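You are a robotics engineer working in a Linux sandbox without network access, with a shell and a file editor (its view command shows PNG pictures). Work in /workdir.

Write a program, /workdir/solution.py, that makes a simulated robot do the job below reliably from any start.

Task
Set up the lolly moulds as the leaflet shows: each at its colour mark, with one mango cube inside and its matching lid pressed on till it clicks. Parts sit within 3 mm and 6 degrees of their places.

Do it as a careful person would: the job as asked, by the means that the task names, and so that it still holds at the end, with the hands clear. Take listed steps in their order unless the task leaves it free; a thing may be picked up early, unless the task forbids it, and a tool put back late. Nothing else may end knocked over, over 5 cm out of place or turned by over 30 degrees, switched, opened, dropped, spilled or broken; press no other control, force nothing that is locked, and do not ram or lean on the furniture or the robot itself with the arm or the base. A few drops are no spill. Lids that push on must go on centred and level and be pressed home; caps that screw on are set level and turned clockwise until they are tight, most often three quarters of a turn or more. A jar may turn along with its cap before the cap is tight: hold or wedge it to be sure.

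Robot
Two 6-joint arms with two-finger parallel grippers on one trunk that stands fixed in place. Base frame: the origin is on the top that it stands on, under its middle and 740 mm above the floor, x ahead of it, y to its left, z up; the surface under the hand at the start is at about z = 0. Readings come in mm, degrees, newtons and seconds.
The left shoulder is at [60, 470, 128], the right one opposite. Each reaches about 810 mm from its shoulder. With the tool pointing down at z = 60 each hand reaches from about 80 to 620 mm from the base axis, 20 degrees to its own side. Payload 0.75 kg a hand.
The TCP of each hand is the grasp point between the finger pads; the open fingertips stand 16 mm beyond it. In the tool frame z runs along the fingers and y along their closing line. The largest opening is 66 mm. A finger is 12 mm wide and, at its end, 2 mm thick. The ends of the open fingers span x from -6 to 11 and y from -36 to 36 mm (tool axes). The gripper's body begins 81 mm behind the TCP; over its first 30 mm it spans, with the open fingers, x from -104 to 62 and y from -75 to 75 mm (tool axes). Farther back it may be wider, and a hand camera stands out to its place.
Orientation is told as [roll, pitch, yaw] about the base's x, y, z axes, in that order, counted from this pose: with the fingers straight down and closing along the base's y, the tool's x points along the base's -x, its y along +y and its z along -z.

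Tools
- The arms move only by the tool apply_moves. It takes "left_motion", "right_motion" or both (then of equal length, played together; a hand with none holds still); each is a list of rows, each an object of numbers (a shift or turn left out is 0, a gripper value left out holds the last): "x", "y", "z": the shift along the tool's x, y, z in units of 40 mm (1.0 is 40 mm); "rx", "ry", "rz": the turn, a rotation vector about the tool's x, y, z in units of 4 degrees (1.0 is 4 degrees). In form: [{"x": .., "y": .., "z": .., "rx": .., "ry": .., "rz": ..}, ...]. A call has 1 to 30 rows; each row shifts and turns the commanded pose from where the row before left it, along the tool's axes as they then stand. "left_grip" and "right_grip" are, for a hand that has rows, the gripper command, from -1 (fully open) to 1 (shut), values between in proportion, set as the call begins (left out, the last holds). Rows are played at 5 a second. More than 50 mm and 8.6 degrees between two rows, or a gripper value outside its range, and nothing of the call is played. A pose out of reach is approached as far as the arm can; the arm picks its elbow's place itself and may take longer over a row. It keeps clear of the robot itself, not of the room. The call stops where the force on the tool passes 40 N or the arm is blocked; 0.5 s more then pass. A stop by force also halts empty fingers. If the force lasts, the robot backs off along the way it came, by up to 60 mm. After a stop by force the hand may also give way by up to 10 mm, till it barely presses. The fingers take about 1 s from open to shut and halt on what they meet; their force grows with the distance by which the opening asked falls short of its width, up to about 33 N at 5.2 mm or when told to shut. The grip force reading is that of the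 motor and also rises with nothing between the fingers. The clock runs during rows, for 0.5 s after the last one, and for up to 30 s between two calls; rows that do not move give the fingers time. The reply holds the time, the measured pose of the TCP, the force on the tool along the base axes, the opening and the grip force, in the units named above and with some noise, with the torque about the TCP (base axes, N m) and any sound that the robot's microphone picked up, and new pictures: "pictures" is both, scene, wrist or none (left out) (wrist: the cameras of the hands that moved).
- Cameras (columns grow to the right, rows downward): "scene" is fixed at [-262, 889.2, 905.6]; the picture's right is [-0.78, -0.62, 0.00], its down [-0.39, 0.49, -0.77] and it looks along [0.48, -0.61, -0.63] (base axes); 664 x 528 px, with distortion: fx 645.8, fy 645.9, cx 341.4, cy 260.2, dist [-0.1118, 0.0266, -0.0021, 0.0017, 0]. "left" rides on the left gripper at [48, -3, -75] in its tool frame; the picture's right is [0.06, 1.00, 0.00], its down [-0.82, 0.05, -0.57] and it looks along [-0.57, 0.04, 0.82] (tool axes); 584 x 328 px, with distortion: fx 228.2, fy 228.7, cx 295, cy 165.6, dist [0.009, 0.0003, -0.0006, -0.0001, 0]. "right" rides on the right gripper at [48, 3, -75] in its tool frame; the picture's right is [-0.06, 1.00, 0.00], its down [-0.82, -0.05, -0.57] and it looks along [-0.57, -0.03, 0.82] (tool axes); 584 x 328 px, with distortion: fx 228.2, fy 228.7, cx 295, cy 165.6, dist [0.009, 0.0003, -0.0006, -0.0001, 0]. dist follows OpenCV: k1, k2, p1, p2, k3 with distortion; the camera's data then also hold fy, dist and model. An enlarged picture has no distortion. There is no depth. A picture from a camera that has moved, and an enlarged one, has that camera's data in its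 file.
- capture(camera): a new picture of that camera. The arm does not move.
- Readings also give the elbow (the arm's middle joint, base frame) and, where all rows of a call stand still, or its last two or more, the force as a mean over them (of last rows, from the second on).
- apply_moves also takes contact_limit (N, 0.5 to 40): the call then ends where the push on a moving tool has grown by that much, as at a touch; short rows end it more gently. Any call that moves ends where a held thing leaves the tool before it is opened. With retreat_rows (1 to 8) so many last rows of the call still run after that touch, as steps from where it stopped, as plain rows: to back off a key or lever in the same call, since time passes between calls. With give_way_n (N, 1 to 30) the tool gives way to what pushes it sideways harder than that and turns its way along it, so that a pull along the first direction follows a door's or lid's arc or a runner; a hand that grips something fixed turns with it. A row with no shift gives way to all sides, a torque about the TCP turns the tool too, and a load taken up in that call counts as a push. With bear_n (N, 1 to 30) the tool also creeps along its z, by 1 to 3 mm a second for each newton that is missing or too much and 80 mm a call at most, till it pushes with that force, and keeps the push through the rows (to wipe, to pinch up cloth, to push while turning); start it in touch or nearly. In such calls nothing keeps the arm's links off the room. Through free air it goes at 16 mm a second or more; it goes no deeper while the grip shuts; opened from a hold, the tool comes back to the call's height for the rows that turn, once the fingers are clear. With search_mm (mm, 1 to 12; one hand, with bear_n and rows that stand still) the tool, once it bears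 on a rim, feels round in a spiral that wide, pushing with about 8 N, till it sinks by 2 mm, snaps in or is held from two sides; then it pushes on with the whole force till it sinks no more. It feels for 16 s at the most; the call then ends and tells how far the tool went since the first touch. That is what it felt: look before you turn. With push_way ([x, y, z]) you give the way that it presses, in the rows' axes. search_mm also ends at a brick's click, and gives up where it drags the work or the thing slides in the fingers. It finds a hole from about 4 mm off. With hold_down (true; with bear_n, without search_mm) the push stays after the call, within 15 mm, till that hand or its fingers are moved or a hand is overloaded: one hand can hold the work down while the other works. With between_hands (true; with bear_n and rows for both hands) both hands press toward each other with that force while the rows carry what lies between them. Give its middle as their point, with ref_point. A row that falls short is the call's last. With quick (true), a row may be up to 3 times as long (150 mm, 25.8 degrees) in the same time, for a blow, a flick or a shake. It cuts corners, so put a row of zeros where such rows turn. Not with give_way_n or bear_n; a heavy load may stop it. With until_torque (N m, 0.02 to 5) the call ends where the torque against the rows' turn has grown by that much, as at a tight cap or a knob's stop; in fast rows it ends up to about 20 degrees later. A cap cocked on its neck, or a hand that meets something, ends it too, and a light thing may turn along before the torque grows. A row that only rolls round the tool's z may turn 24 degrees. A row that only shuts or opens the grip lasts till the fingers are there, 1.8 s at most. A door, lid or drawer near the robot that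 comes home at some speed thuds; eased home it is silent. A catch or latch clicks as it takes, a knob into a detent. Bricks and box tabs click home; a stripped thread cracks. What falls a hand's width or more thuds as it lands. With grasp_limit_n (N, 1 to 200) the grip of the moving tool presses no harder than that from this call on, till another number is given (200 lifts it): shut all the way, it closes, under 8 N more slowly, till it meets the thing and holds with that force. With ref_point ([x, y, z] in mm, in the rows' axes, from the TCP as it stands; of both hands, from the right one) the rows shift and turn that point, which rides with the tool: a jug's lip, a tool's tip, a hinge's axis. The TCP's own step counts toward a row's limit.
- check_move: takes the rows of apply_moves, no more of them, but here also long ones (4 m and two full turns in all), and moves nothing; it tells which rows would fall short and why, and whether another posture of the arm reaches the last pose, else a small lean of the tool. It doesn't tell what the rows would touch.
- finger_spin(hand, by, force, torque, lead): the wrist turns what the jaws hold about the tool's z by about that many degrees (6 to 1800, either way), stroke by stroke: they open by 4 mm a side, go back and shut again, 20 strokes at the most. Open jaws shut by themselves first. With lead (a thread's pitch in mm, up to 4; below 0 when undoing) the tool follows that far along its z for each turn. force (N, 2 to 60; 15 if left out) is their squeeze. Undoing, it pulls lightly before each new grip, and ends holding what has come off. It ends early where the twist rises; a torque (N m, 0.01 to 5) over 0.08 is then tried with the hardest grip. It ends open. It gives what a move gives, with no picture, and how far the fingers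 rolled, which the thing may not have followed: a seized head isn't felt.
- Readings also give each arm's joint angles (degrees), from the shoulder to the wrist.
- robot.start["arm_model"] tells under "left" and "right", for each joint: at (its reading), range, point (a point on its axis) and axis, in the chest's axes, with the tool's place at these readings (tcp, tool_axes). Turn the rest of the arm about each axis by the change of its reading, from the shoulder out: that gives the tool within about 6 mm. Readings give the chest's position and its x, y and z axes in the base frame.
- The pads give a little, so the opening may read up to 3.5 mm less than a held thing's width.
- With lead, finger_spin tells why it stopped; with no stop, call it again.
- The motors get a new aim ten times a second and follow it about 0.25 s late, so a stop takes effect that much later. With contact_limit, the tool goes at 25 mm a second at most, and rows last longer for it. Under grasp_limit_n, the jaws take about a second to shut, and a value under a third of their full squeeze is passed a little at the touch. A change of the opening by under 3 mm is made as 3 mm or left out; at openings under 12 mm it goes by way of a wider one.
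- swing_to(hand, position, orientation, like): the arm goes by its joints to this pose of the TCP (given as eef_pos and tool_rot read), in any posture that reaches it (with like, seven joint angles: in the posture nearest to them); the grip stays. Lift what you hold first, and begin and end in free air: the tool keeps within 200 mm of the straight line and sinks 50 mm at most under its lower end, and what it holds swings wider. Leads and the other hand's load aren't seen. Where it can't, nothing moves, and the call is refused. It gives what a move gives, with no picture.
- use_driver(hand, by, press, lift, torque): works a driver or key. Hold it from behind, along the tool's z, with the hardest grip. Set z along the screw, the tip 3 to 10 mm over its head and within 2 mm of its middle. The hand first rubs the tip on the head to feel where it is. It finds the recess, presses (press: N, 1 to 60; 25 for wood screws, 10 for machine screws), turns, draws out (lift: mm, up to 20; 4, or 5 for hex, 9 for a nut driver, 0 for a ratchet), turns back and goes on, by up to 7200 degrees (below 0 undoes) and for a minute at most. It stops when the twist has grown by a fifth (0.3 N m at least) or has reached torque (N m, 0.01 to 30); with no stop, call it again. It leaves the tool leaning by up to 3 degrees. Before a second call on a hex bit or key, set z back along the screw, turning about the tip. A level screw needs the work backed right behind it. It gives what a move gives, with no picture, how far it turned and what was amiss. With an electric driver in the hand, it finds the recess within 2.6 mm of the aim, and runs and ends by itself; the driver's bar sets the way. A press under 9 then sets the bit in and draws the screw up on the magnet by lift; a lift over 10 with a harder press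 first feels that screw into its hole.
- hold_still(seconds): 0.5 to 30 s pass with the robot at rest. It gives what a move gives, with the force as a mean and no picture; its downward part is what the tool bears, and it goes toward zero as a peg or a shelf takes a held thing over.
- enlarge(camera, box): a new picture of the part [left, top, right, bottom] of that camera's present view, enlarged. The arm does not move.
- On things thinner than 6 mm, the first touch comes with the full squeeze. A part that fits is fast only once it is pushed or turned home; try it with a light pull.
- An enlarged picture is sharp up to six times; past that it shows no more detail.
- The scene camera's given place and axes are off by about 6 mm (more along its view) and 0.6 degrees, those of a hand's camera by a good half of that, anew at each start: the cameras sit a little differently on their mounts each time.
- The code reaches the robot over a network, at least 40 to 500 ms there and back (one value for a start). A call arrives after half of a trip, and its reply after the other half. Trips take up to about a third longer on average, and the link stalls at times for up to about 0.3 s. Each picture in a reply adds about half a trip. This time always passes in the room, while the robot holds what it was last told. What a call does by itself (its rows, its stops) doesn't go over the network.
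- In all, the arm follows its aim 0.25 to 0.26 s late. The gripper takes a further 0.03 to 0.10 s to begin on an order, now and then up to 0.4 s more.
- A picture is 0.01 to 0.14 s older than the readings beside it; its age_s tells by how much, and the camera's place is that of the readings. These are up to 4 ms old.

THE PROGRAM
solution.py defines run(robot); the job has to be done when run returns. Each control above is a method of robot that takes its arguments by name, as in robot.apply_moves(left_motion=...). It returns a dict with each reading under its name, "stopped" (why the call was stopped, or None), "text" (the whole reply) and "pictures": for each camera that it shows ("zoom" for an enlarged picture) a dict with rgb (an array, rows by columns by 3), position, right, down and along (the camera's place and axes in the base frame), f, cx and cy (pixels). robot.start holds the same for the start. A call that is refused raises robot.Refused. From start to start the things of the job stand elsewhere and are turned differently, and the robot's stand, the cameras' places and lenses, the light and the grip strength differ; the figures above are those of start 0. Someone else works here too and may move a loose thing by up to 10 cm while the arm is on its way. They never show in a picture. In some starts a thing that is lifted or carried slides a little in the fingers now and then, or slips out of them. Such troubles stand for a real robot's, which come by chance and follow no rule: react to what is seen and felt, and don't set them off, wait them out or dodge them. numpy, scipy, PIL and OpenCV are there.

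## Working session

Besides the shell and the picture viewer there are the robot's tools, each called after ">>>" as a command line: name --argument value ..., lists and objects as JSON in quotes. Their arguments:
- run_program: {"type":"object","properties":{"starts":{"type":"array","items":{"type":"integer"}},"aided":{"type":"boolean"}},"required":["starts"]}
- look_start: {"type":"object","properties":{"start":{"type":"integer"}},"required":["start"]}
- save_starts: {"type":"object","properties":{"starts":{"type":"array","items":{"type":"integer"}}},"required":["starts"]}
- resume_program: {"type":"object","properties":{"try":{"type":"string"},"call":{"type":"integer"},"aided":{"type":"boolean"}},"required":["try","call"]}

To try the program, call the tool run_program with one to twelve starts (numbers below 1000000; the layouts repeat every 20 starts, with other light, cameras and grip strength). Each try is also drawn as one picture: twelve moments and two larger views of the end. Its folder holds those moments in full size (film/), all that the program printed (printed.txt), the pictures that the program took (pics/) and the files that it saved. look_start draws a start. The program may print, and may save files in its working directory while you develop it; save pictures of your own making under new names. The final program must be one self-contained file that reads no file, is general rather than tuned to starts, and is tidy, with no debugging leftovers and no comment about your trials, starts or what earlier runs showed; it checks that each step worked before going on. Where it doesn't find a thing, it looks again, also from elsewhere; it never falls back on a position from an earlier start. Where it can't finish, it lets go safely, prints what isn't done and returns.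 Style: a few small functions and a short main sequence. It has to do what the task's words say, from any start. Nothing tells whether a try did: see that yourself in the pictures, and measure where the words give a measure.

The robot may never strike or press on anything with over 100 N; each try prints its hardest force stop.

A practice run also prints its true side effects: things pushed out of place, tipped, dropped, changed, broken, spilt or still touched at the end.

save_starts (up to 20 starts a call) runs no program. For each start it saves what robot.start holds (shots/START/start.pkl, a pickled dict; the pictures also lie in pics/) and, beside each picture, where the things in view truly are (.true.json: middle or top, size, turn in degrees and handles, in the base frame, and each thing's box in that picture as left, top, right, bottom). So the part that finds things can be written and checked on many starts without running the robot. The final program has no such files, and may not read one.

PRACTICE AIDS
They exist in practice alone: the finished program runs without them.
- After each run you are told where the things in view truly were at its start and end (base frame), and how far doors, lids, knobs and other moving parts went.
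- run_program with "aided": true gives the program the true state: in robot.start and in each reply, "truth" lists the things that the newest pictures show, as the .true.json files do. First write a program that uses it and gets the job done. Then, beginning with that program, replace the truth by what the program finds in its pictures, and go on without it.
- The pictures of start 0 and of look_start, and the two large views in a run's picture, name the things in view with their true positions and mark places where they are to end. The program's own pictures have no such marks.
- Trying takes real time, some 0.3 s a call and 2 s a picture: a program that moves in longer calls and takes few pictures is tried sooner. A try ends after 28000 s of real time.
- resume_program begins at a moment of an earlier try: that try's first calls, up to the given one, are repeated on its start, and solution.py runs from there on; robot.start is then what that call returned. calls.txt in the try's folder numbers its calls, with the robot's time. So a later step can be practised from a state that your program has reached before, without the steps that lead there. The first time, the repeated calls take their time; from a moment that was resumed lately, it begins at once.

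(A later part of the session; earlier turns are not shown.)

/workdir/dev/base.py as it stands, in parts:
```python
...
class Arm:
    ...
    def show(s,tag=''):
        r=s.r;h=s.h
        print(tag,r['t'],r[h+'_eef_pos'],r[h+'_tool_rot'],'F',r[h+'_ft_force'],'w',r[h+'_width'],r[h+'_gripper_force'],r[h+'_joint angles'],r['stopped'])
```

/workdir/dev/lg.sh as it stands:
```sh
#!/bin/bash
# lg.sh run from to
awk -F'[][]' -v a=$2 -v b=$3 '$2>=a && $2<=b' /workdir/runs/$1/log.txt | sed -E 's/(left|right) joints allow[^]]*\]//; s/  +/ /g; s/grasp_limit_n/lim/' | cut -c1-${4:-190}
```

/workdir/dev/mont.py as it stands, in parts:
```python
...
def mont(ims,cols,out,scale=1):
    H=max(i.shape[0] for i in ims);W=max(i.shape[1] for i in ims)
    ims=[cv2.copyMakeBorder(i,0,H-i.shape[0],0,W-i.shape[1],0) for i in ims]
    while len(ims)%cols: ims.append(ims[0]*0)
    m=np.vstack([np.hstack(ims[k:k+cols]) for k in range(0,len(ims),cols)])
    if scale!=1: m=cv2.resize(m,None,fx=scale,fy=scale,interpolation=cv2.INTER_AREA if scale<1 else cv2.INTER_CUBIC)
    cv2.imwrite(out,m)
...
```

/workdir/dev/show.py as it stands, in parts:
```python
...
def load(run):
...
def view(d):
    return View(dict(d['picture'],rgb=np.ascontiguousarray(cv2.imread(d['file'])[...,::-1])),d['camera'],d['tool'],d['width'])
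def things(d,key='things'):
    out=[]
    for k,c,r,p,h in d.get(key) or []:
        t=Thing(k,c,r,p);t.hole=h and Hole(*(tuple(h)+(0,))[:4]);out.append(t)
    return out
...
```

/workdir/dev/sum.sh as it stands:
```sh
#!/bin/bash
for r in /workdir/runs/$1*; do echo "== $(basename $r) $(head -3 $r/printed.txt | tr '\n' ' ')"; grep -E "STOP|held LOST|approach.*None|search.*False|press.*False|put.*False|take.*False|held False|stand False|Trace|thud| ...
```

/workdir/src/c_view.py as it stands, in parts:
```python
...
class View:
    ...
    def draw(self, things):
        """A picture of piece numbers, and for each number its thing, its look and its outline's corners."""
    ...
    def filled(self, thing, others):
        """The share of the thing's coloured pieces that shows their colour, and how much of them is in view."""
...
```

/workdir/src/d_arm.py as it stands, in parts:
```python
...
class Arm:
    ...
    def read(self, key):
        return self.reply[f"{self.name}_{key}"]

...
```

>>> resume_program --try "014_start33" --call 527 --aided true

```text
start 33: the program ran to its end; ended at 969 s after 3 calls; force stops 0; side effects: lolly lid is still touched; picture: runs/015_start33/film.png
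truly, at the start (base frame, mm): lolly stand middle [280.0, -102.0, 26.0], turned 133.0 degrees; lolly mould middle [351.0, 217.0, 45.0], turned -73.0 degrees; mango cube middle [200.0, 285.0, 17.0], turned -90.0 degrees; lolly mould middle [418.0, 230.0, 45.0], turned -90.0 degrees; mango cube middle [242.0, 285.0, 17.0], turned -90.0 degrees; lolly mould middle [333.0, 150.0, 45.0], turned -90.0 degrees; mango cube middle [200.0, 230.0, 17.0], turned -90.0 degrees; lolly mould middle [407.0, 143.0, 45.0], turned 163.0 degrees; mango cube middle [242.0, 230.0, 17.0], turned -90.0 degrees; lolly mould middle [333.0, 310.0, 45.0], turned -90.0 degrees; mango cube middle [200.0, 175.0, 17.0], turned -90.0 degrees; mango cube middle [242.0, 175.0, 17.0], turned -90.0 degrees; stick lid middle [341.0, -317.0, 55.0], turned -88.0 degrees; stick lid middle [251.0, -320.0, 55.0], turned -88.0 degrees; stick lid middle [347.0, -477.0, 55.0], turned -88.0 degrees; stick lid middle [257.0, -480.0, 55.0], turned -88.0 degrees
truly, at the end (base frame, mm): lolly stand middle [280.0, -101.0, 27.0], turned 133.0 degrees; lolly mould middle [302.0, -177.0, 49.0], turned -124.0 degrees; lolly mould middle [353.0, -129.0, 48.0], turned -151.0 degrees; mango cube middle [251.0, -122.0, 22.0], turned -156.0 degrees; lolly mould middle [255.0, -126.0, 49.0], turned -120.0 degrees; lolly mould middle [307.0, -77.0, 48.0], turned 131.0 degrees; mango cube middle [303.0, -177.0, 21.0], turned 57.0 degrees; lolly mould middle [259.0, -25.0, 48.0], turned 111.0 degrees; lolly mould middle [208.0, -74.0, 49.0], turned -138.0 degrees; stick lid middle [341.0, -317.0, 55.0], turned -88.0 degrees; stick lid middle [251.0, -320.0, 55.0], turned -88.0 degrees; stick lid middle [347.0, -477.0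, 55.0], turned -88.0 degrees; stick lid middle [257.0, -480.0, 55.0], turned -88.0 degrees; stick lid middle [344.0, -397.0, 55.0], turned -88.0 degrees; stick lid middle [259.0, -24.0, 89.0], turned -46.0 degrees; napkin middle [301.0, 557.0, 18.0], its own corners [[265.0, 511.0, 1.0], [216.0, 579.0, 15.0], [330.0, 658.0, 1.0], [417.0, 447.0, 1.0]], 32% lying open
['t: 956.6', 'right_eef_pos: [253.8, -19.5, 121.4]', 'right_tool_rot: [-1.5, -1.4, 132.7]', 'right_ft_force: [0.9, 2.2, 4.0]', 'right_moment: [-0.22, 0.21, 0.01]', 'right_width: 10.9', 'right_gripper_force: 31.4']
['t: 967.7', 'right_eef_pos: [252.5, -16.8, 115.5]', 'right_tool_rot: [-1.8, -1.3, 133.5]', 'right_ft_force: [-2.3, -3.8, 0.5]', 'right_mean force: [-0.96, -1.85, 11.92]', 'right_moment: [0.09, -0.13, 0.01]', 'right_width: 10.9', 'right_gripper_force: 31.0', 'the right tool went since the first touch: [-0.8, 2.5, -5.5]', 'heard: snap', 'stopped in row 3 (right hand): it sank and bears again, or is held from two sides; the commanded pose is now the measured one']
['t: 969.0', 'right_eef_pos: [252.9, -15.8, 115.3]', 'right_tool_rot: [-2.7, -1.7, 133.4]', 'right_ft_force: [-1.6, -2.8, 20.9]', 'right_mean force: [-0.69, -0.61, 13.58]', 'right_moment: [-0.92, 0.2, 0.01]', 'right_width: 11.3', 'right_gripper_force: 30.8']
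[{'name': 'lolly mould', 'centre': [302.0, -177.0, 49.0], 'size': [48.0, 48.0, 82.0], 'yaw': -124.0, 'tilt': 1, 'foot_top_z': [8.0, 90.0]}, {'name': 'lolly mould', 'centre': [353.0, -129.0, 48.0], 'size': [48.0, 48.0, 82.0], 'yaw': -151.0, 'tilt': 1, 'foot_top_z': [7.0, 90.0]}, {'name': 'lolly mould', 'centre': [255.0, -126.0, 49.0], 'size': [48.0, 48.0, 82.0], 'yaw': -120.0, 'tilt': 1, 'foot_top_z': [8.0, 90.0]}, {'name': 'lolly mould', 'centre': [306.0, -77.0, 48.0], 'size': [48.0, 48.0, 82.0], 'yaw': 131.0, 'tilt': 1, 'foot_top_z': [7.0, 90.0]}, {'name': 'lolly mould', 'centre': [259.0, -25.0, 48.0], 'size': [48.0, 48.0, 82.0], 'yaw': 111.0, 'tilt': 2, 'foot_top_z': [6.0, 90.0]}, {'name': 'lolly mould', 'centre': [208.0, -74.0, 49.0], 'size': [48.0, 48.0, 82.0], 'yaw': -138.0, 'tilt': 1, 'foot_top_z': [8.0, 90.0]}, {'name': 'stick lid', 'centre': [341.0, -317.0, 55.0], 'size': [54.0, 54.0, 85.0], 'yaw': -88.0, 'tilt': 0, 'foot_top_z': [12.0, 97.0]}, {'name': 'stick lid', 'centre': [251.0, -320.0, 55.0], 'size': [54.0, 54.0, 85.0], 'yaw': -88.0, 'tilt': 0, 'foot_top_z': [12.0, 97.0]}, {'name': 'stick lid', 'centre': [347.0, -477.0, 55.0], 'size': [54.0, 54.0, 85.0], 'yaw': -88.0, 'tilt': 0, 'foot_top_z': [12.0, 97.0]}]
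```

```bash
cd /workdir; for r in runs/014*; do echo "$(basename $r): $(grep -E 'press \(' $r/log.txt | head -9 | sed -E 's/\[([0-9]+)\] press \((.)[a-z]* <.* t([0-9]+)>\) -> (.).*/\1\2t\3\4/' | tr '\n' ' ')"; done; dev/lg.sh 014_start31 92 125 150
```

```text
014_start20: 511rt42T 550rt34T 594rt24F 635lt1F 672lt0F 712lt1F 824rt24T 860rt0T 894rt0T 
014_start21: 528lt25T 603lt12T 672lt1T 714rt12F 751rt12T 786rt0T 820rt0T 
014_start22: 510rt34T 548rt24T 585rt24T 624rt0F 669lt1T 707rt0F 743rt12T 778rt1T 
014_start27: 497rt34T 535rt30F 571lt12T 610rt12F 645rt12T 681rt15T 719rt0T 754rt0T 
014_start31: 633rt12T 671rt0T 709rt1T 744rt0T 783rt1T 819rt0T 
014_start32: 608rt34T 648rt30F 686lt12T 722rt12T 760rt12T 798rt1T 833rt43T 
014_start33: 534rt0F 571rt0F 610rt0F 649rt8F 688rt1F 725rt0F 762rt0F 798rt0T 835rt1F 
014_start34: 570lt24F 609lt12F 646lt12T 687rt34T 723rt30T 762rt15T 798rt12T 834rt1T 
014_start35: 732lt34T 772rt24F 835lt27T 878rt30F 916rt24F 955rt24F 996lt35T 1035rt12F 1075rt12F 
014_start37: 532rt30T 572rt15F 606rt15T 643rt12T 683rt1F 776rt0T 813rt0T 855rt7F 892rt0F 
014_start38: 530lt0T 603lt12T 677lt24F 719lt24F 758lt24T 798rt0F 834lt1T 874rt1T 910rt0T 
014_start39: 
[93] look 26 left <[373.4 185.4 121.5] az16 t56>
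[93] held True moved in tool axes [-1.5 -0.5 -0. ] [ 0.1 -0. -0.8]
[93] take (left gmould@[378. 188. 90.] <[373.7 187.9 77.7] az16 t56> <[-4.4 0. 73.8] az-0 t56>) -> True
[94] l n24 <[314.2 6. 195.6] az-67 t1> F[-11.4 17.3 -7.6] w43.2/32.4 
[96] look 27 left <[314. 7.2 195.7] az-67 t1>
[96] stand False [0. 0. 0.] -0.0
[96] stand False [0. 0. 0.] -0.0
[96] stand False [0. 0. 0.] -0.0
[96] held True moved in tool axes [ 1.6 -0.6 -1.9] [ 0. -0.1 -0.2]
[97] l n5 <[289.1 51.9 214.3] az-62 t10> F[ 2.6 -3.9 -1.9] w43.2/32.2 
[99] look 28 left <[289.1 53.9 215.2] az-61 t11>
[99] stand True [ 0.3 -0.2 -0.2] 0.01
[99] held True moved in tool axes [-0. 0.1 -0.1] [-0. -0.1 0.4]
[100] l n15 <[ 450.8 -131.5 167.9] az-51 t57> F[ 1. -2.3 3.9] w43.2/32.8 
[100] aim (left H-70,35,g,0) -> <[ 450.9 -130.9 79.5] az-52 t56>
[101] l n6 d[ 2. 2.5 46.8] r[0.9 0.3 0.3] F[ 1.1 -0.4 3.9] w43.2/32.9 
[101] put (left <[ 450.9 -130.9 79.5] az-52 t56> H-70,35,g,0) -> False
[102] l n4 <[ 453.9 -130.5 140.8] az-51 t54> F[ 2.4 -2.5 -6.7] w43.2/33.0 
[103] l n13 <[315.1 7.8 198. ] az-52 t1> F[ 12.6 -19. 4.9] w43.2/32.4 
[105] look 29 left <[314.7 8.8 198.5] az-52 t1>
[105] stand True [-0.2 -0. 0.3] 0.13
[105] held True moved in tool axes [ 0. -0. -0.] [ 0. -0.1 -0.4]
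[106] l n13 <[ 448. -130.3 164.6] az-51 t56> F[ 3.7 -5.6 2.5] w43.2/31.9 
[106] aim (left H-70,35,g,0) -> <[ 450.7 -130.9 79.8] az-52 t56>
[107] l n6 d[-0.7 1.3 49.9] r[ 1. 0.5 -0.2] F[-3.7 5.1 3.2] w43.2/32.7 
[107] put (left <[ 450.7 -130.9 79.8] az-52 t56> H-70,35,g,0) -> False
[108] l n4 <[ 450.7 -131.5 142.8] az-53 t54> F[ 1.1 -2.9 -6.3] w43.2/33.2 
[109] l n13 <[315.1 7.3 198.1] az-52 t1> F[ 11.6 -20.7 4.5] w43.2/32.9 
[111] look 30 left <[314.7 8.3 198.6] az-52 t1>
[111] stand True [0. 0.1 0.1] 0.04
[111] held True moved in tool axes [-0.1 0. 0.1] [ 0. -0.1 -0.1]
[112] l n13 <[ 448.5 -131.3 164.3] az-52 t56> F[ 2.9 -6.8 2.9] w43.2/32.3 
[112] aim (left H-70,35,g,0) -> <[ 450.7 -130.8 79.8] az-52 t56>
[113] l n6 d[ 0.7 1.3 50.8] r[0.7 0.2 0.3] F[-4. 8.3 0.3] w43.2/32.0 
[113] put (left <[ 450.7 -130.8 79.8] az-52 t56> H-70,35,g,0) -> False
[114] l n4 <[ 452.2 -130.9 142. ] az-52 t54> F[ 2. -2.7 -6.1] w43.2/32.1 
[115] l n13 <[316.1 8.9 198.6] az-52 t1> F[ 11.8 -20.2 4.8] w43.2/32.8 
[117] look 31 left <[316. 9.7 199.2] az-52 t1>
[117] stand True [-0. -0.1 -0.1] 0.01
[117] held True moved in tool axes [-0.4 -0.2 3.2] [ 0.1 -0.2 -0.9]
[118] l n13 <[ 445.1 -130.1 167.3] az-53 t56> F[ 2.2 -3.5 3.3] w43.2/31.8 
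[118] aim (left H-70,35,g,0) -> <[ 448.8 -129. 81.2] az-54 t55>
[119] l n6 d[-1.4 0.8 49.5] r[0.6 0.6 0.1] F[ 1.6 -4.4 3.4] w43.2/32.8 
[119] put (left <[ 448.8 -129. 81.2] az-54 t55> H-70,35,g,0) -> False
[120] l n4 <[ 448.1 -128.9 142.7] az-54 t54> F[ 1.1 -1.9 -7. ] w43.2/31.7 
[121] l n24 <[372.4 189.1 139.2] az0 t56> F[ 0.5 -0.9 3.7] w43.2/31.8 
[122] l n3 <[373.1 187.3 124.2] az-2 t55> F[ 0.1 -2.5 2.9] w43.2/32.6 
[123] l n2 <[373. 187.3 116.6] az-2 t55> F[-0.5 -1.7 3.2] w43.0/32.5 
[124] l n2 <[372.1 186.1 103.8] az-3 t55> F[-0.9 -2.1 3. ] w43.0/32.4 
[125] l n2 <[372.9 187.1 91.3] az-2 t55> F[ 0.4 -1. 3.3] w43.0/33.0 
```

```bash
cd /workdir && dev/lg.sh 014_start35 178 210 150; dev/sum.sh 014_start35 30 110 | grep -v press
```

```text
[178] l n2 <[465.2 212.8 101.6] az-27 t24> F[-1.4 1. 3. ] w61.5/0.1 g62 
[179] l n1 <[468.8 212.1 91.7] az-26 t24> F[-7. 5.8 0.3] w61.5/0.1 g62 
[180] l n1 <[471.4 208.8 85.8] az-27 t24> F[-7.3 4.7 1.2] w61.5/0.1 g62 
[181] l n1 <[474.2 208.7 78.4] az-27 t24> F[-7.4 5.3 1.1] w61.5/0.0 g62 
[182] l n4 <[474.9 209. 78.3] az-27 t24> F[-4.9 2.3 0.9] w42.5/31.6 g0 {'lim': '200'} 
[183] l n5 <[474.2 209.2 121.2] az-27 t24> F[ 1. -0.9 -6.8] w42.5/31.9 
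[185] look 41 left <[475.2 209.2 122. ] az-27 t24>
[185] held True moved in tool axes [ 0. -0.2 0.1] [-0.2 -0.2 0.5]
[185] take (left omould@[474. 209. 89.] <[474.3 208.9 79.2] az-27 t24> <[ 0.4 0. 74.9] az-0 t24>) -> True
[186] l n16 <[446.4 -18.9 152.7] az-53 t23> F[-3.1 3.3 1.1] w42.5/31.6 
[188] look 42 left <[448. -19.6 152.5] az-53 t23>
[188] stand True [-1.3 2. 1.5] 1.1
[188] held True moved in tool axes [-0.1 0.2 0. ] [-0. -0.1 0.1]
[189] l n1 <[443.9 -14.9 148.9] az-52 t23> F[ 14.3 -18.2 3.4] w42.5/31.6 
[189] aim (left H0,-35,o,0) -> <[444. -15.3 83. ] az-52 t24>
[190] l n1 d[-1. -0. 61.8] r[ 0.1 0.2 -0.1] F[ 14.5 -19.6 2.1] w42.5/32.3 
[191] l n1 d[-0.4 -0.6 55. ] r[-0.3 -0.1 0. ] F[ 14.2 -20.7 2.8] w42.5/32.0 
[192] l n3 d[-0.1 -0.1 54. ] r[-0.3 -0.1 -0.1] F[-1.1 2.3 1.2] w42.5/31.9 
[193] l n3 d[ 0.8 -0.5 41.7] r[-0.5 -0.3 0. ] F[ 2.2 -2.3 3.8] w42.5/32.4 
[194] l n3 d[ 0.7 0.8 25.7] r[ 0.4 -0.1 0. ] F[ 0.2 -0.8 2.1] w42.5/32.2 
[195] l n2 d[-0.5 -0.9 11.7] r[0. 0.3 0.1] F[ 2.6 -4.6 4.3] w42.5/32.6 
[196] l n2 d[ 0.3 -0.5 2.8] r[-0.2 0. 0.1] F[ 4.3 -6. 4.4] w42.5/31.9 
[196] put (left <[444. -15.3 83. ] az-52 t24> H0,-35,o,0) -> True
[197] l n4 <[444.6 -13.6 83.5] az-52 t24> F[ 0.4 -1. 2.2] w56.4/0.1 g56 
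[198] l n5 <[444.4 -14.1 113.3] az-52 t24> F[ 1. -0.5 -6. ] w56.4/0.0 
[199] l n2 <[432.1 1.3 165.8] az-52 t24> F[ 11.3 -15.6 0.9] w66.0/0.1 g66 
[199] let_go (left mould) -> None
[200] l n30 <[437.4 -6.8 174.5] az65 t30> F[ 3.8 -2.6 3.9] w66.0/0.1 
[201] l n8 <[438.3 -9.9 171.2] az98 t32> F[ 2.3 -2.8 4.3] w66.0/0.0 
[203] look 43 left <[437.2 -11.2 170.3] az99 t32>
[203] stand True [ 0.9 -2. -1.1] -1.14
[203] check (mould H0,-35,o,0 False) -> False
[204] l n27 <[226.9 517.2 228. ] az0 t1> F[ 0.4 -0.5 -5.7] w66.0/0.1 
[205] r n19 <[ 406.7 -105.5 219.9] az47 t2> F[-12.3 -13. -7.3] w66.0/0.1 g66 
[207] look 44 right <[ 406.3 -106.3 220.2] az47 t2>
[208] r n6 <[325.9 -43.7 229.5] az58 t1> F[ -9.1 -15.3 -7.7] w66.0/0.2 g66 
[210] look 45 right <[326. -44.9 229.8] az58 t0>
== 014_start35 Traceback (most recent call last):   File "<frozen runpy>", line 203, in _run_module_as_main   File "<frozen runpy>", line 88, in _run_code 
[150] put (left H-70,35,g,0) -> False
[203] check (mould H0,-35,o,0 False) -> False
[351] search mould looks 49 -> False
[371] take (left omould@[380. 199. 47.] ) -> False
[374] approach (mould H0,35,o,0) -> None
[772] put (right H70,35,p,0) -> False
[798] approach (lid H70,35,p,0) -> None
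[878] put (right H0,-35,o,0) -> False
[916] put (right H0,-35,o,0) -> False
[955] put (right H0,-35,o,0) -> False
[1035] put (right H-70,-35,g,0) -> False
[1075] put (right H-70,-35,g,0) -> False
[1115] put (right H-70,-35,g,0) -> False
[1154] put (right H-70,-35,g,0) -> False
[1265] put (right H-70,-35,g,0) -> False
```

```bash
cd /workdir && grep -B2 STOP runs/014*/log.txt | sed -E 's/runs.014_start//; s/log.txt//; s/  +/ /g' | cut -c1-220
```

```text
27/-[607] r n1 d[-1.2 -1.6 3.9] r[-0.3 0.2 -0.4] F[ -8.2 -12. 17.6] w11.2/32.9 
27/-[608] r n6 d[-2.7 -2.3 -0.5] r[-0.6 0.9 -0.1] F[-5.6 -7.3 30.8] w11.6/33.4 
27/:[609] r n2 d[-1.7 -0.2 0.2] r[-0.1 0.4 0.3] F[4.2 4.7 2.9] w10.9/32.4 STOP stopped in row 2 (right hand): the force on the tool passed its limit at 40 N (the readings are from after the stop); the commanded pose is n
--
37/-[680] r n4 d[-1.3 1. 2.4] r[-0.1 -0.1 0.3] F[-4.2 -2.9 17.9] w11.0/32.8 
37/-[681] r n3 d[-1.5 0.5 -0. ] r[-0.3 0.1 0. ] F[-2.4 -0.5 25.5] w11.5/33.1 
37/:[682] r n2 d[-1.6 1.5 0.3] r[0.1 0.1 0.3] F[4. 2.6 2.9] w11.3/32.5 STOP stopped in row 2 (right hand): the force on the tool passed its limit at 40 N (the readings are from after the stop); the commanded pose is now 
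--
37/-[852] r n6 d[-0.1 -0.6 4.4] r[-0.1 -0.1 0.1] F[ 0. 0.6 21.6] w11.2/33.4 stops so far: 1, the hardest at 40 N
37/-[853] r n2 d[-1.4 -1.2 4. ] r[-0.3 0.2 0.4] F[-5.8 -5.5 23. ] w11.2/33.0 stops so far: 1, the hardest at 40 N
37/:[854] r n3 d[-0.4 -1.3 4.3] r[0.1 0.2 0.3] F[5. 4.3 5.6] w11.2/33.0 STOP stopped in row 3 (right hand): the force on the tool passed its limit at 40 N (the readings are from after the stop); the commanded pose is now
--
37/-[889] r n4 d[ 0.9 -0.6 4.6] r[-0.1 0. -0.1] F[-1.2 -0.2 18.9] w11.0/33.1 stops so far: 2, the hardest at 40 N
37/-[890] r n3 d[ 0.8 -0.6 4.4] r[-0.1 0. -0.1] F[-0.7 -0.8 26.4] w11.0/33.1 stops so far: 2, the hardest at 40 N
37/:[891] r n2 d[ 1. -0.4 4.7] r[ 0. -0.2 -0.1] F[4.9 3.7 5.5] w10.8/32.6 STOP stopped in row 2 (right hand): the force on the tool passed its limit at 40 N (the readings are from after the stop); the commanded pose is n
```

```bash
cd /workdir && cat dev/mont.py; cat dev/lib.py; python3 -c "
import cv2
a=[cv2.imread(f'runs/014_start35/pics/{n}_left.png') for n in ('188','203')]
cv2.imwrite('/tmp/z.png',cv2.resize(cv2.vconcat(a),None,fx=1.6,fy=1.6,interpolation=cv2.INTER_CUBIC))"; dev/lg.sh 014_start35 340 376 150 | grep -v ' [lr] n'
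```

```text
import cv2,sys,numpy as np
def mont(ims,cols,out,scale=1):
    H=max(i.shape[0] for i in ims);W=max(i.shape[1] for i in ims)
    ims=[cv2.copyMakeBorder(i,0,H-i.shape[0],0,W-i.shape[1],0) for i in ims]
    while len(ims)%cols: ims.append(ims[0]*0)
    m=np.vstack([np.hstack(ims[k:k+cols]) for k in range(0,len(ims),cols)])
    if scale!=1: m=cv2.resize(m,None,fx=scale,fy=scale,interpolation=cv2.INTER_AREA if scale<1 else cv2.INTER_CUBIC)
    cv2.imwrite(out,m)
if __name__=='__main__':
    out=sys.argv[1]; cols=int(sys.argv[2]); sc=float(sys.argv[3])
    ims=[]
    for f in sys.argv[4:]:
        i=cv2.imread(f); cv2.putText(i,f.split('/')[-1][:-4],(4,16),0,0.55,(0,0,255),2); ims.append(i)
    mont(ims,cols,out,sc)
import glob,sys,pickle,json,time,os
exec(''.join(open(f).read() for f in sorted(glob.glob('/workdir/src/[a-z]_*.py'))))
sys.path.insert(0,'/workdir/dev')
from mont import mont
np.set_printoptions(precision=1,suppress=True,linewidth=200)
def overlay(v,groups,others,k=2,gamma=.8):
    im=cv2.resize((255*(v.image[...,::-1].clip(0,255)/255.)**gamma).astype(np.uint8),None,fx=k,fy=k,interpolation=cv2.INTER_CUBIC)
    for g in groups:
        P,n,l=v.outline(g,others)
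        if len(P)==0: continue
        u=v.pixels(P);o,c=v.edges(u,n,l,2)
        for a,b,d in zip(u,o,c): cv2.circle(im,tuple(np.round((a+.5)*k-.5).astype(int)),1 if k>1 else 0,(255,255,0) if abs(b)<1 and d>.25 else (0,0,255),-1)
    return im
def mkview(p,cam,fing):
    v=View(p,cam,cam@shift(z=-1e4),66);v.fingers=fing;return v
[341] look 82 left <[200.2 448.8 230.1] az92 t1>
[345] look 83 right <[ 472.8 -540.4 232.3] az-109 t0>
[348] look 84 right <[ 330.2 -539.4 229.9] az-115 t0>
[351] look 85 right <[ 199.1 -540.2 229.3] az-126 t1>
[351] search mould looks 49 -> False
[356] look 86 left <[439.8 -16.5 161.6] az97 t31>
[356] stand True [0.1 0.1 0.1] 0.05
[356] contents orange -0.059
[356] check (mould H0,-35,o,0) -> True
[360] look 87 left <[396.5 180.2 145.6] az-45 t15>
[360] update ~omould@[380. 199. 47.][-1. 1.5 2.4]
[360] approach (mould H0,35,o,0) -> (left omould@[380. 199. 47.] <[384. 194.7 79.1] az-47 t15> <[ 5.9 0. 72.7] az-0 t15>)
[364] look 88 left <[390.4 186.2 116.5] az-47 t15>
[371] take (left omould@[380. 199. 47.] <[384. 194.7 79.1] az-47 t15> <[ 5.9 0. 72.7] az-0 t15>) -> False
[374] look 89 left <[397.3 179.8 147. ] az-46 t15>
[374] update -omould@[380. 199. 47.]
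[374] approach (mould H0,35,o,0) -> None[ WARN:0@0.011] global loadsave.cpp:275 findDecoder imread_('runs/014_start35/pics/188_left.png'): can't open/read file: check file path/integrity
[ WARN:0@0.011] global loadsave.cpp:275 findDecoder imread_('runs/014_start35/pics/203_left.png'): can't open/read file: check file path/integrity
Traceback (most recent call last):
  File "<string>", line 4, in <module>
    cv2.imwrite('/tmp/z.png',cv2.resize(cv2.vconcat(a),None,fx=1.6,fy=1.6,interpolation=cv2.INTER_CUBIC))
                             ~~~~~~~~~~^^^^^^^^^^^^^^^^^^^^^^^^^^^^^^^^^^^^^^^^^^^^^^^^^^^^^^^^^^^^^^^^^
cv2.error: OpenCV(4.12.0) /io/opencv/modules/imgproc/src/resize.cpp:4208: error: (-215:Assertion failed) !ssize.empty() in function 'resize'
```

View /tmp/z.png

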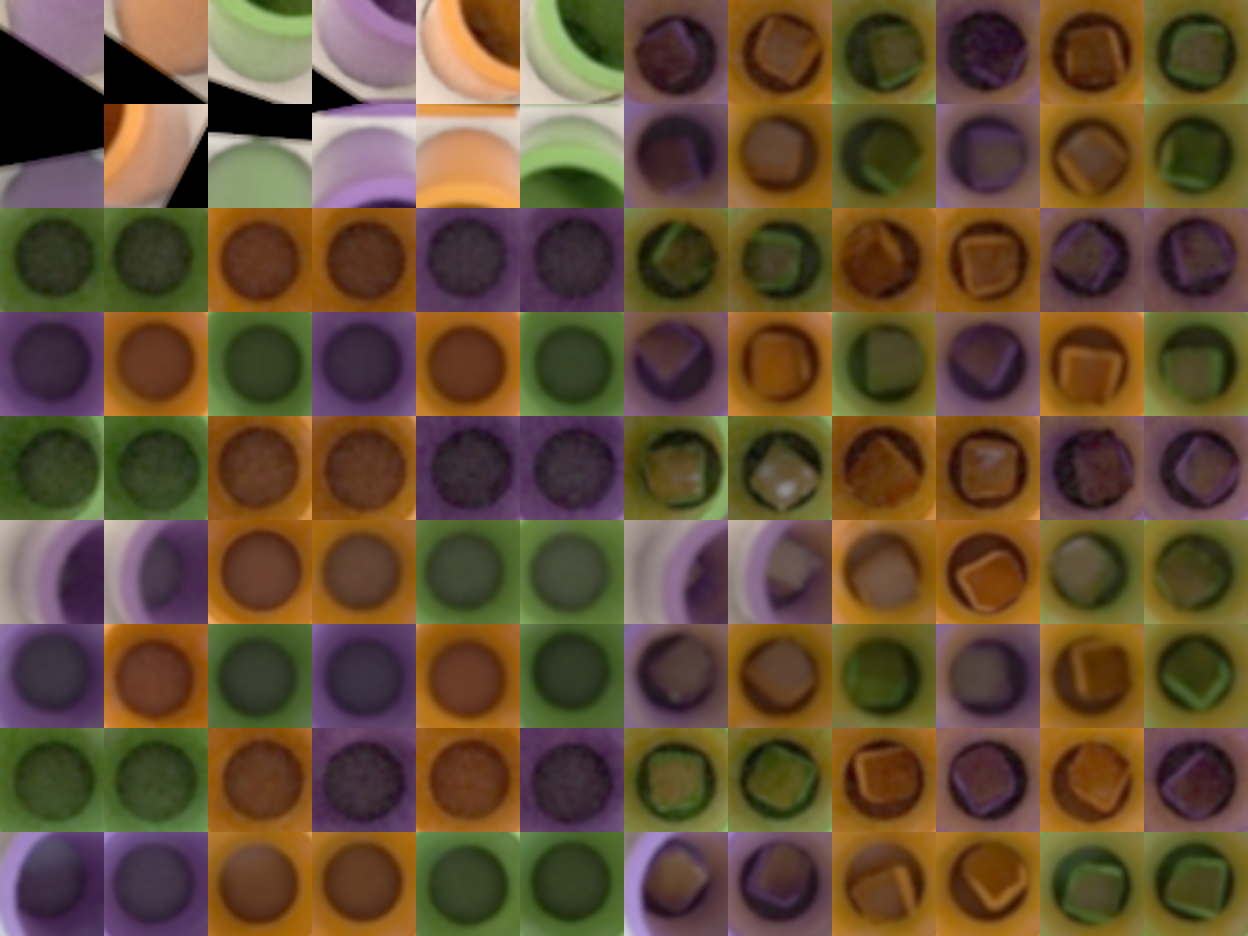

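```bash
cd /workdir && python3 -c "
import cv2,glob,os
fs=[f for f in sorted(glob.glob('runs/014_start35/pics/*.png'),key=lambda f:int(os.path.basename(f).split('_')[0])) if not os.path.basename(f).startswith('000')]
print(len(fs),fs[42:44],fs[86])
a=[cv2.imread(fs[n]) for n in (42,43,86)]
cv2.imwrite('/tmp/z.png',cv2.resize(cv2.vconcat(a),None,fx=1.3,fy=1.3,interpolation=cv2.INTER_CUBIC))"; grep -c look runs/014_start35/log.txt
```

```text
228 ['runs/014_start35/pics/221_left.png', 'runs/014_start35/pics/237_left.png'] runs/014_start35/pics/400_left.png
233
```

View /tmp/z.png

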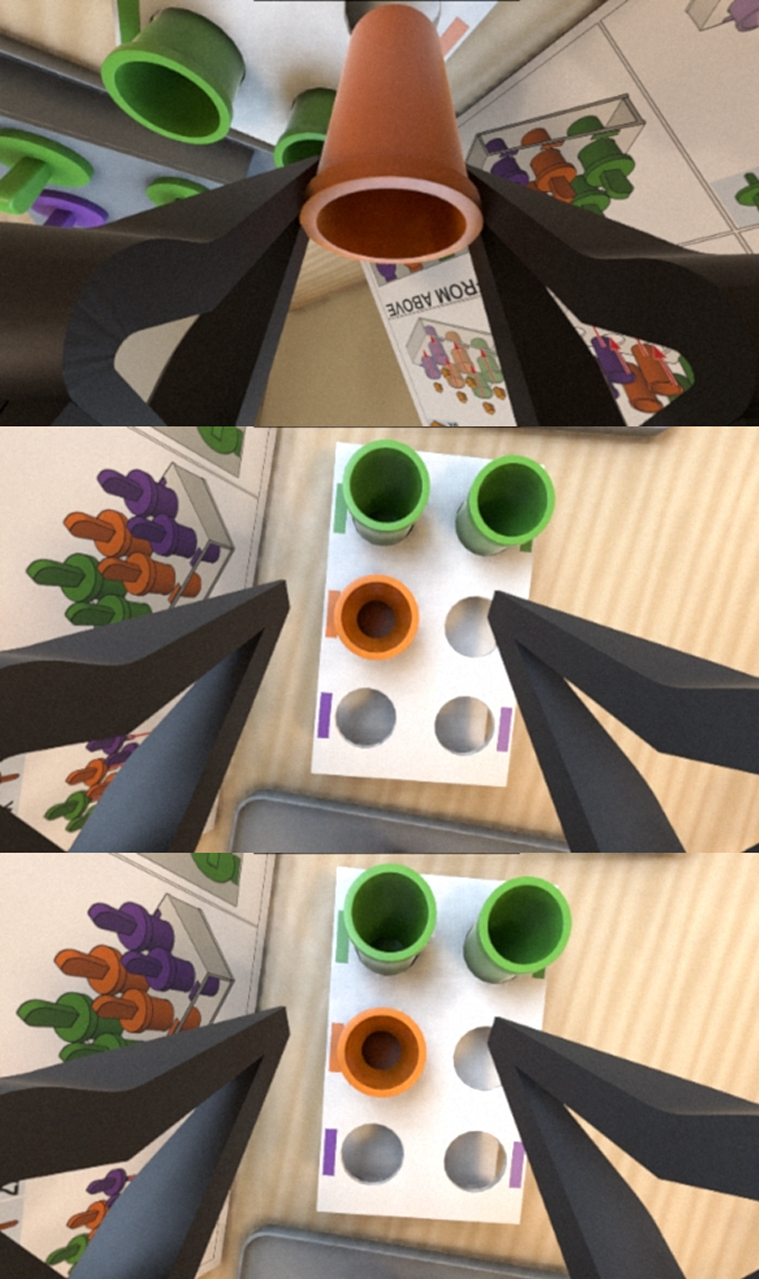

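```bash
cd /workdir && cat > /tmp/fill.py <<'EOF'
exec(open('/workdir/dev/show.py').read().split("if __name__")[0])
from collections import defaultdict
R=defaultdict(list)
for r in sorted(glob.glob('/workdir/runs/013*')):
    run=os.path.basename(r);D=load(run)
    for i,d in enumerate(D['views']):
        if i<22 or i%2: continue
        T=things(d);v=view(d)
        for t in T:
            if t.kind=='stand':continue
            c,vis=v.filled(t,T)
            if vis>0.55: R[t.kind,t.colour,bool(t.hole)].append((c,run[9:],i))
for k,x in sorted(R.items()):
    x.sort();print(k,len(x),np.percentile([a[0] for a in x],[2,10,50]).round(2).tolist(),[(round(float(a),2),b,c) for a,b,c in x[:4]])
im=cv2.imread('/workdir/runs/014_start35/pics/237_left.png');print(im[115:121,287],im[172:180,287])
EOF
python3 /tmp/fill.py
```

```text
('cube', 'mango', False) 344 [0.56, 0.67, 0.84] [(0.0, '6', 22), (0.0, '6', 22), (0.01, '16', 104), (0.49, '18', 24)]
('lid', 'green', False) 239 [0.63, 0.71, 0.89] [(0.61, '8', 116), (0.62, '15', 310), (0.62, '15', 128), (0.62, '15', 352)]
('lid', 'green', True) 32 [0.76, 0.82, 0.91] [(0.68, '6', 136), (0.8, '8', 174), (0.82, '16', 162), (0.82, '9', 152)]
('lid', 'orange', False) 201 [0.52, 0.56, 0.68] [(0.52, '15', 210), (0.52, '15', 378), (0.52, '15', 364), (0.52, '15', 252)]
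('lid', 'orange', True) 32 [0.75, 0.81, 0.94] [(0.7, '9', 150), (0.78, '9', 148), (0.79, '9', 152), (0.81, '8', 148)]
('lid', 'purple', False) 85 [0.67, 0.86, 0.98] [(0.17, '15', 122), (0.66, '12', 128), (0.67, '12', 126), (0.72, '15', 124)]
('lid', 'purple', True) 155 [0.83, 0.85, 0.94] [(0.69, '8', 148), (0.82, '15', 434), (0.82, '15', 350), (0.83, '15', 476)]
('mould', 'green', False) 105 [0.38, 0.54, 0.85] [(0.19, '6', 22), (0.32, '8', 42), (0.38, '8', 40), (0.38, '8', 44)]
('mould', 'green', True) 414 [0.48, 0.58, 0.75] [(0.3, '16', 122), (0.3, '16', 120), (0.4, '8', 138), (0.4, '16', 124)]
('mould', 'orange', False) 117 [0.65, 0.77, 0.91] [(0.41, '6', 22), (0.49, '6', 22), (0.65, '12', 68), (0.66, '12', 70)]
('mould', 'orange', True) 400 [0.25, 0.49, 0.71] [(0.2, '12', 368), (0.2, '9', 138), (0.2, '9', 142), (0.22, '9', 140)]
('mould', 'purple', False) 101 [0.63, 0.72, 0.96] [(0.6, '1', 76), (0.63, '1', 66), (0.63, '8', 80), (0.65, '8', 78)]
('mould', 'purple', True) 236 [0.69, 0.74, 0.89] [(0.58, '1', 100), (0.65, '9', 150), (0.66, '16', 64), (0.67, '1', 100)]
[[102 161 243]
 [ 88 157 246]
 [ 83 156 247]
 [ 80 152 241]
 [ 57 118 200]
 [ 21  65 139]] [[ 12  79 162]
 [ 27 101 187]
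 [ 62 142 236]
 [ 66 152 251]
 [ 60 147 250]
 [ 61 146 246]
 [ 76 146 236]
 [110 157 225]]
```

```bash
cd /workdir && cat > /tmp/tint.py <<'EOF'
exec(open('/workdir/dev/lib.py').read())
out=[]
for r in sorted(glob.glob('/workdir/runs/014*')+glob.glob('/workdir/runs/013*')):
    fs=[f for f in sorted(glob.glob(r+'/pics/*.png'),key=lambda f:int(os.path.basename(f).split('_')[0])) if not os.path.basename(f).startswith('000')]
    best=(-1,)
    for f in fs[18:40:2]:
        im=cv2.imread(f);I=cv2.GaussianBlur(im[...,::-1].astype(np.float32),(0,0),.7)
        rr,g,b=np.moveaxis(I/(I.max(2,keepdims=True)+8),2,0)
        old=np.clip(np.minimum(rr-g-.3,rr-b-.42)/.12,0,1);new=np.clip(np.minimum(rr-g-.27,rr-b-.42)/.1,0,1)
        far=cv2.dilate((old>.6).astype(np.uint8),np.ones((9,9)))==0
        s=((new-old)*far).sum()
        if s>best[0]: best=(s,f,im,old,new)
    out.append(best)
out.sort(key=lambda x:-x[0]);print([(int(o[0]),o[1].split('/')[3]) for o in out])
g=lambda a:cv2.cvtColor((a*255).astype(np.uint8),cv2.COLOR_GRAY2BGR)
mont([x for o in out[:4] for x in (o[2],g(o[3]),g(o[4]))],3,'/tmp/z.png',.65)
EOF
python3 /tmp/tint.py
```

```text
[(3936, '013_start6'), (2871, '013_start9'), (2827, '014_start20'), (2634, '014_start34'), (1239, '014_start33'), (1204, '014_start31'), (756, '013_start1'), (731, '014_start37'), (532, '013_start18'), (386, '013_start8'), (343, '014_start32'), (303, '013_start16'), (266, '014_start35'), (259, '014_start22'), (235, '014_start38'), (200, '013_start12'), (148, '013_start15'), (136, '014_start21'), (102, '014_start27'), (90, '014_start39')]
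```

View /tmp/z.png

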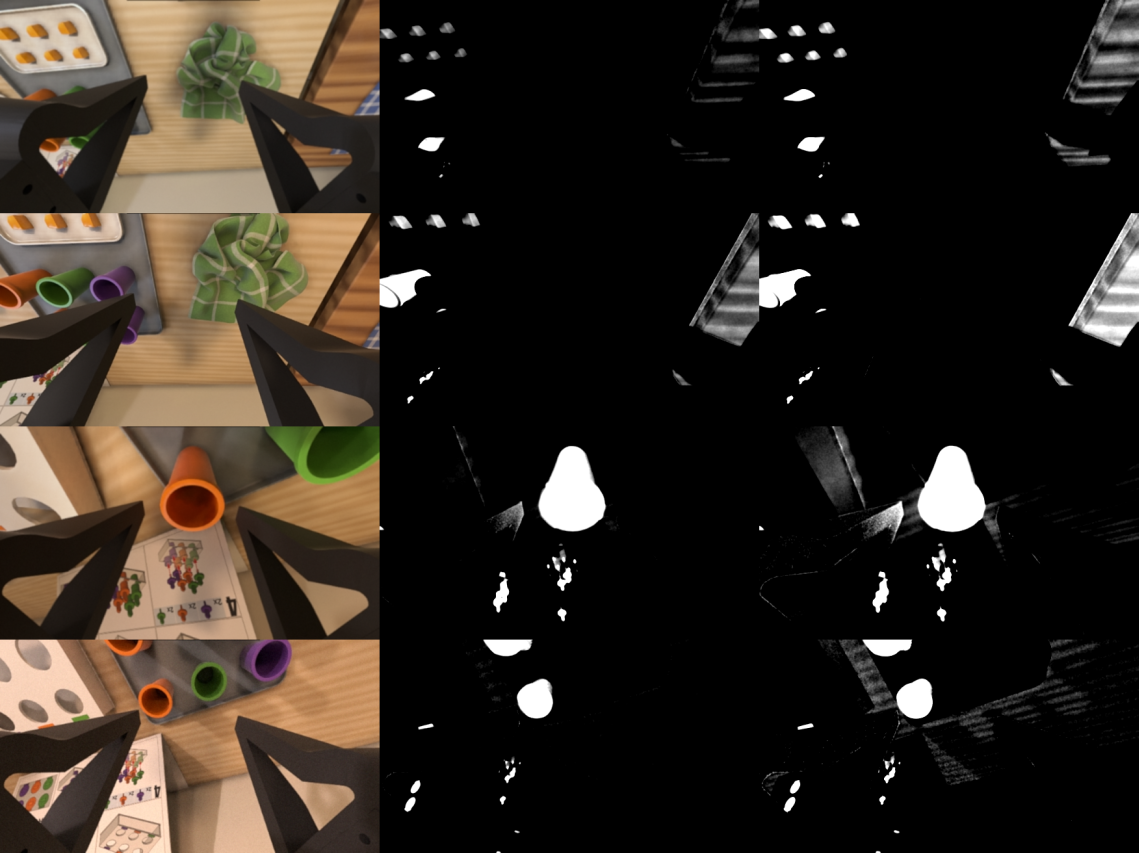

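```bash
cd /workdir && cat > /tmp/white.py <<'EOF'
exec(open('/workdir/dev/show.py').read().split("if __name__")[0])
from collections import defaultdict
rows=[]
for r in sorted(glob.glob('/workdir/runs/01[23]*')):
    run=os.path.basename(r)
    if run in('012_start12','012_start16','012_start6','012_start8'):continue
    try:D=load(run)
    except Exception as e: print(run,e);continue
    W=defaultdict(list);C=defaultdict(list)
    for i,d in enumerate(D['views'][:130]):
        T=things(d)
        if not T or (i>22 and i%3):continue
        v=view(d);n,p=v.draw(T)
        for k,(t,look,_) in enumerate(p):
            if t is None or look is None:continue
            m=cv2.erode((n==k).astype(np.uint8),np.ones((3,3)))>0
            if m.sum()<40:continue
            if look=='white' and i<22: W[d['arm']].append(np.median(v.image[m],0))
            elif t.kind!='stand' and look!='dark' and not t.hole: C[d['arm'],look].append(np.median(v.image[m],0))
    for a in W:
        w=np.array(W[a]);ratio=w/w[:,1:2];m=np.median(ratio,0)
        s=f"{run[9:]:>3}{a[0]} white r{m[0]:.2f} b{m[2]:.2f} sd{ratio[:,0].std():.2f},{ratio[:,2].std():.2f} g{np.median(w[:,1]):.0f}"
        for c in ('orange','mango','green','purple'):
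            if C[a,c]:
                x=np.array(C[a,c]);x=np.median(x/x.max(1,keepdims=True),0);s+=f" {c[0]}"+",".join(f"{q:.2f}" for q in x)
        print(s)
EOF
python3 /tmp/white.py
```

```text
  3r white r1.09 b0.88 sd0.00,0.01 g197 o1.00,0.50,0.13 g0.74,1.00,0.36 p0.99,0.58,0.99
  3l white r1.10 b0.90 sd0.02,0.02 g213 o1.00,0.51,0.17 m1.00,0.61,0.17 g0.74,1.00,0.41 p1.00,0.63,1.00
  5r white r1.03 b1.01 sd0.01,0.01 g224 o1.00,0.54,0.21 m1.00,0.82,0.67 g0.69,1.00,0.45 p0.77,0.50,1.00
  5l white r1.01 b1.00 sd0.03,0.01 g251 o1.00,0.59,0.39 m1.00,0.62,0.23 g0.81,1.00,0.38 p1.00,0.59,0.89
  1r white r1.13 b0.88 sd0.00,0.00 g173 o1.00,0.48,0.11 m1.00,0.70,0.35 g0.67,1.00,0.35 p0.93,0.54,1.00
  1l white r1.13 b0.87 sd0.01,0.01 g170 o1.00,0.48,0.13 m1.00,0.60,0.17 g0.74,1.00,0.39 p0.95,0.57,1.00
 12r white r1.01 b0.98 sd0.02,0.01 g251 o1.00,0.49,0.17 g0.71,1.00,0.44 p0.85,0.52,1.00
 12l white r1.04 b1.00 sd0.02,0.01 g229 o1.00,0.54,0.30 m1.00,0.63,0.24 g0.72,1.00,0.42 p0.90,0.56,1.00
 15r white r1.06 b0.95 sd0.01,0.01 g202 o1.00,0.49,0.13 m1.00,0.86,0.74 g0.72,1.00,0.36 p0.87,0.53,1.00
 15l white r1.08 b0.95 sd0.02,0.02 g196 o1.00,0.47,0.13 m1.00,0.61,0.20 g0.75,1.00,0.37 p0.96,0.58,1.00
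 16r white r1.07 b0.95 sd0.01,0.00 g230 o1.00,0.56,0.23 m1.00,0.68,0.25 g0.72,1.00,0.41 p0.90,0.61,1.00
 16l white r1.12 b0.89 sd0.01,0.02 g207 o1.00,0.52,0.19 m1.00,0.65,0.26 g0.75,1.00,0.43 p1.00,0.60,0.92
 18r white r1.00 b1.00 sd0.00,0.00 g255 o1.00,0.48,0.14 g0.78,1.00,0.31
 18l white r1.00 b1.00 sd0.00,0.00 g255 o1.00,0.50,0.17 m1.00,0.66,0.27 g0.78,1.00,0.41 p1.00,0.57,0.96
  6r white r1.11 b0.91 sd0.03,0.01 g229 o1.00,0.49,0.15 m1.00,0.85,0.73 g0.76,1.00,0.41 p0.91,0.55,1.00
  6l white r1.04 b0.94 sd0.01,0.01 g221 o1.00,0.59,0.23 m1.00,0.66,0.24 g0.73,1.00,0.45 p0.94,0.62,1.00
  8r white r1.10 b0.93 sd0.01,0.02 g197 o1.00,0.46,0.11 m1.00,0.66,0.35 g0.66,1.00,0.43 p0.75,0.49,1.00
  8l white r1.08 b0.92 sd0.04,0.03 g234 o1.00,0.50,0.16 m1.00,0.58,0.17 g0.80,1.00,0.45 p1.00,0.56,0.93
  9r white r1.02 b0.99 sd0.01,0.01 g249 o1.00,0.53,0.17 m1.00,0.73,0.53 g0.71,1.00,0.41 p0.83,0.57,1.00
  9l white r1.02 b1.01 sd0.01,0.01 g236 o1.00,0.50,0.17 m1.00,0.65,0.24 g0.75,1.00,0.45 p1.00,0.58,0.96
```

```bash
cd /workdir && cat > dev/slides.py <<'EOF'
import re,sys,glob,numpy as np
for f in sorted(glob.glob(f'/workdir/runs/{sys.argv[1]}*/log.txt')):
    out=[];first=True;kind=''
    for l in open(f):
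        if 'approach' in l: first=True;kind=l.split('(')[1][0]
        m=re.match(r'\[(\d+)\] held (\w+) moved in tool axes \[(.*?)\] \[(.*?)\]',l)
        if m:
            a=np.array(m[3].split(),float);b=np.array(m[4].split(),float)
            if m[2]=='False' or np.linalg.norm(a)>(5 if first else 2.8) or np.linalg.norm(b)>2.5: out.append(f"{m[1]}{kind}{'*'*first}{m[2][0]}{a.tolist()}{b.tolist() if np.linalg.norm(b)>1.5 else ''}".replace(' ',''))
            first=False
        if 'LOST' in l or 'thud' in l: out.append(l[:7]+('LOST' if 'LOST' in l else 'thud'))
    print(f.split('/')[3],*out[:8])
EOF
python3 dev/slides.py 014; python3 dev/slides.py 013
grep -h -B1 "put (.*) -> True" runs/014*/log.txt runs/013*/log.txt | grep -E "w(1[6-9]|2[0-2])\.[0-9]/[2-6]\." | sed -E 's/.*d\[([^]]*)\].*/\1/' | python3 -c "
import sys,numpy as np
a=np.array([l.split() for l in sys.stdin],float);print(len(a),np.percentile(a,[0,5,50,95,100],axis=0).round(1))"
```

```text
014_start20 494lT[0.7,0.5,3.9] 812lT[0.2,-0.0,6.6]
014_start21 590l*T[-0.0,-2.2,-5.5] 807l*T[-1.5,-0.8,-6.7]
014_start22
014_start27
014_start31 117mT[-0.4,-0.2,3.2] 439cF[0.0,0.0,0.0]
014_start32
014_start33 631l*T[-1.9,0.5,0.0][-0.1,-7.7,-0.2] 786lT[-0.6,0.0,-3.1] 869lT[-0.2,-0.2,4.2] 1169lT[-0.1,-0.0,4.3] 1629lT[-0.0,-0.1,-2.7][0.0,-5.9,0.0] 1666lT[0.1,-0.1,-3.4][-0.0,-7.1,-0.0]
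014_start34 786lT[0.6,-0.0,5.4]
014_start35 822l*T[0.2,-1.7,-1.1][0.0,15.5,-0.1]
014_start37 418c*T[3.5,-0.7,-5.9] 837l*T[1.5,-1.1,-4.2][-0.1,-7.2,-0.1] 880lT[-0.7,0.3,-4.1]
014_start38 453c*T[4.4,-0.7,-6.5] 483l*T[-2.6,-2.0,-5.0] 486lT[0.3,-0.2,4.0]
014_start39
013_start1 372cT[1.0,0.9,2.7] 451l*T[-1.8,1.3,9.5][-0.0,-9.6,0.0] 453lT[3.2,-0.9,-0.3] 481l*T[-1.1,0.1,8.6][0.1,-7.7,-0.4] 483lT[2.8,-0.6,-0.4] 513lT[-1.1,-3.4,1.3] 551l*T[-0.9,2.2,7.5][-1.3,-3.5,3.4] 553lT[0.0,-1.3,-5.6][0.4,7.0,-1.9]
013_start12 155mT[1.2,2.0,1.6] 465l*T[-0.9,-1.4,8.1][-0.1,-2.3,0.6] 494lF[0.0,0.0,0.0] 509lF[0.0,0.0,0.0] 524lF[0.0,0.0,0.0] 557l*T[-1.4,-0.8,7.3] 572lT[-5.5,1.1,-12.6][-0.2,-10.7,0.4]
013_start15 185mT[-2.5,1.0,0.8] 447l*T[-2.5,-1.7,6.9][-0.2,-3.4,0.9] 475lF[0.0,0.0,0.0] 488lF[0.0,0.0,0.0] 501lF[0.0,0.0,0.0]
013_start16 352cT[3.9,-0.3,-9.5][0.1,3.9,-1.6]
013_start18
013_start6 [344]  thud 537lT[-0.0,-0.4,-5.3] 570lT[-2.3,-3.0,5.9][0.5,-4.4,1.3] 609lT[-2.2,-2.9,-0.9][0.1,-6.0,-0.2]
013_start8 222mT[-0.3,3.6,-0.1] 469l*T[1.6,-0.8,-4.5][0.3,2.6,0.4] 472lT[-1.4,3.4,3.3][-0.3,-3.7,1.9] 555lT[2.0,-3.4,1.6]
013_start9 428c*T[1.8,-0.4,-6.1][0.0,2.1,-0.8] 459lT[-2.1,-2.0,1.2] 499lT[-1.8,-2.7,-2.1][-0.2,-5.4,-1.4] 540lT[1.9,2.9,1.8] 579lT[2.5,3.5,0.4]
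113 [[-1.9 -2.1 -6.4]
 [-1.1 -1.4 -2.2]
 [ 0.2 -0.2  2.2]
 [ 1.3  1.   5.9]
 [ 2.7  1.6  8. ]]
```

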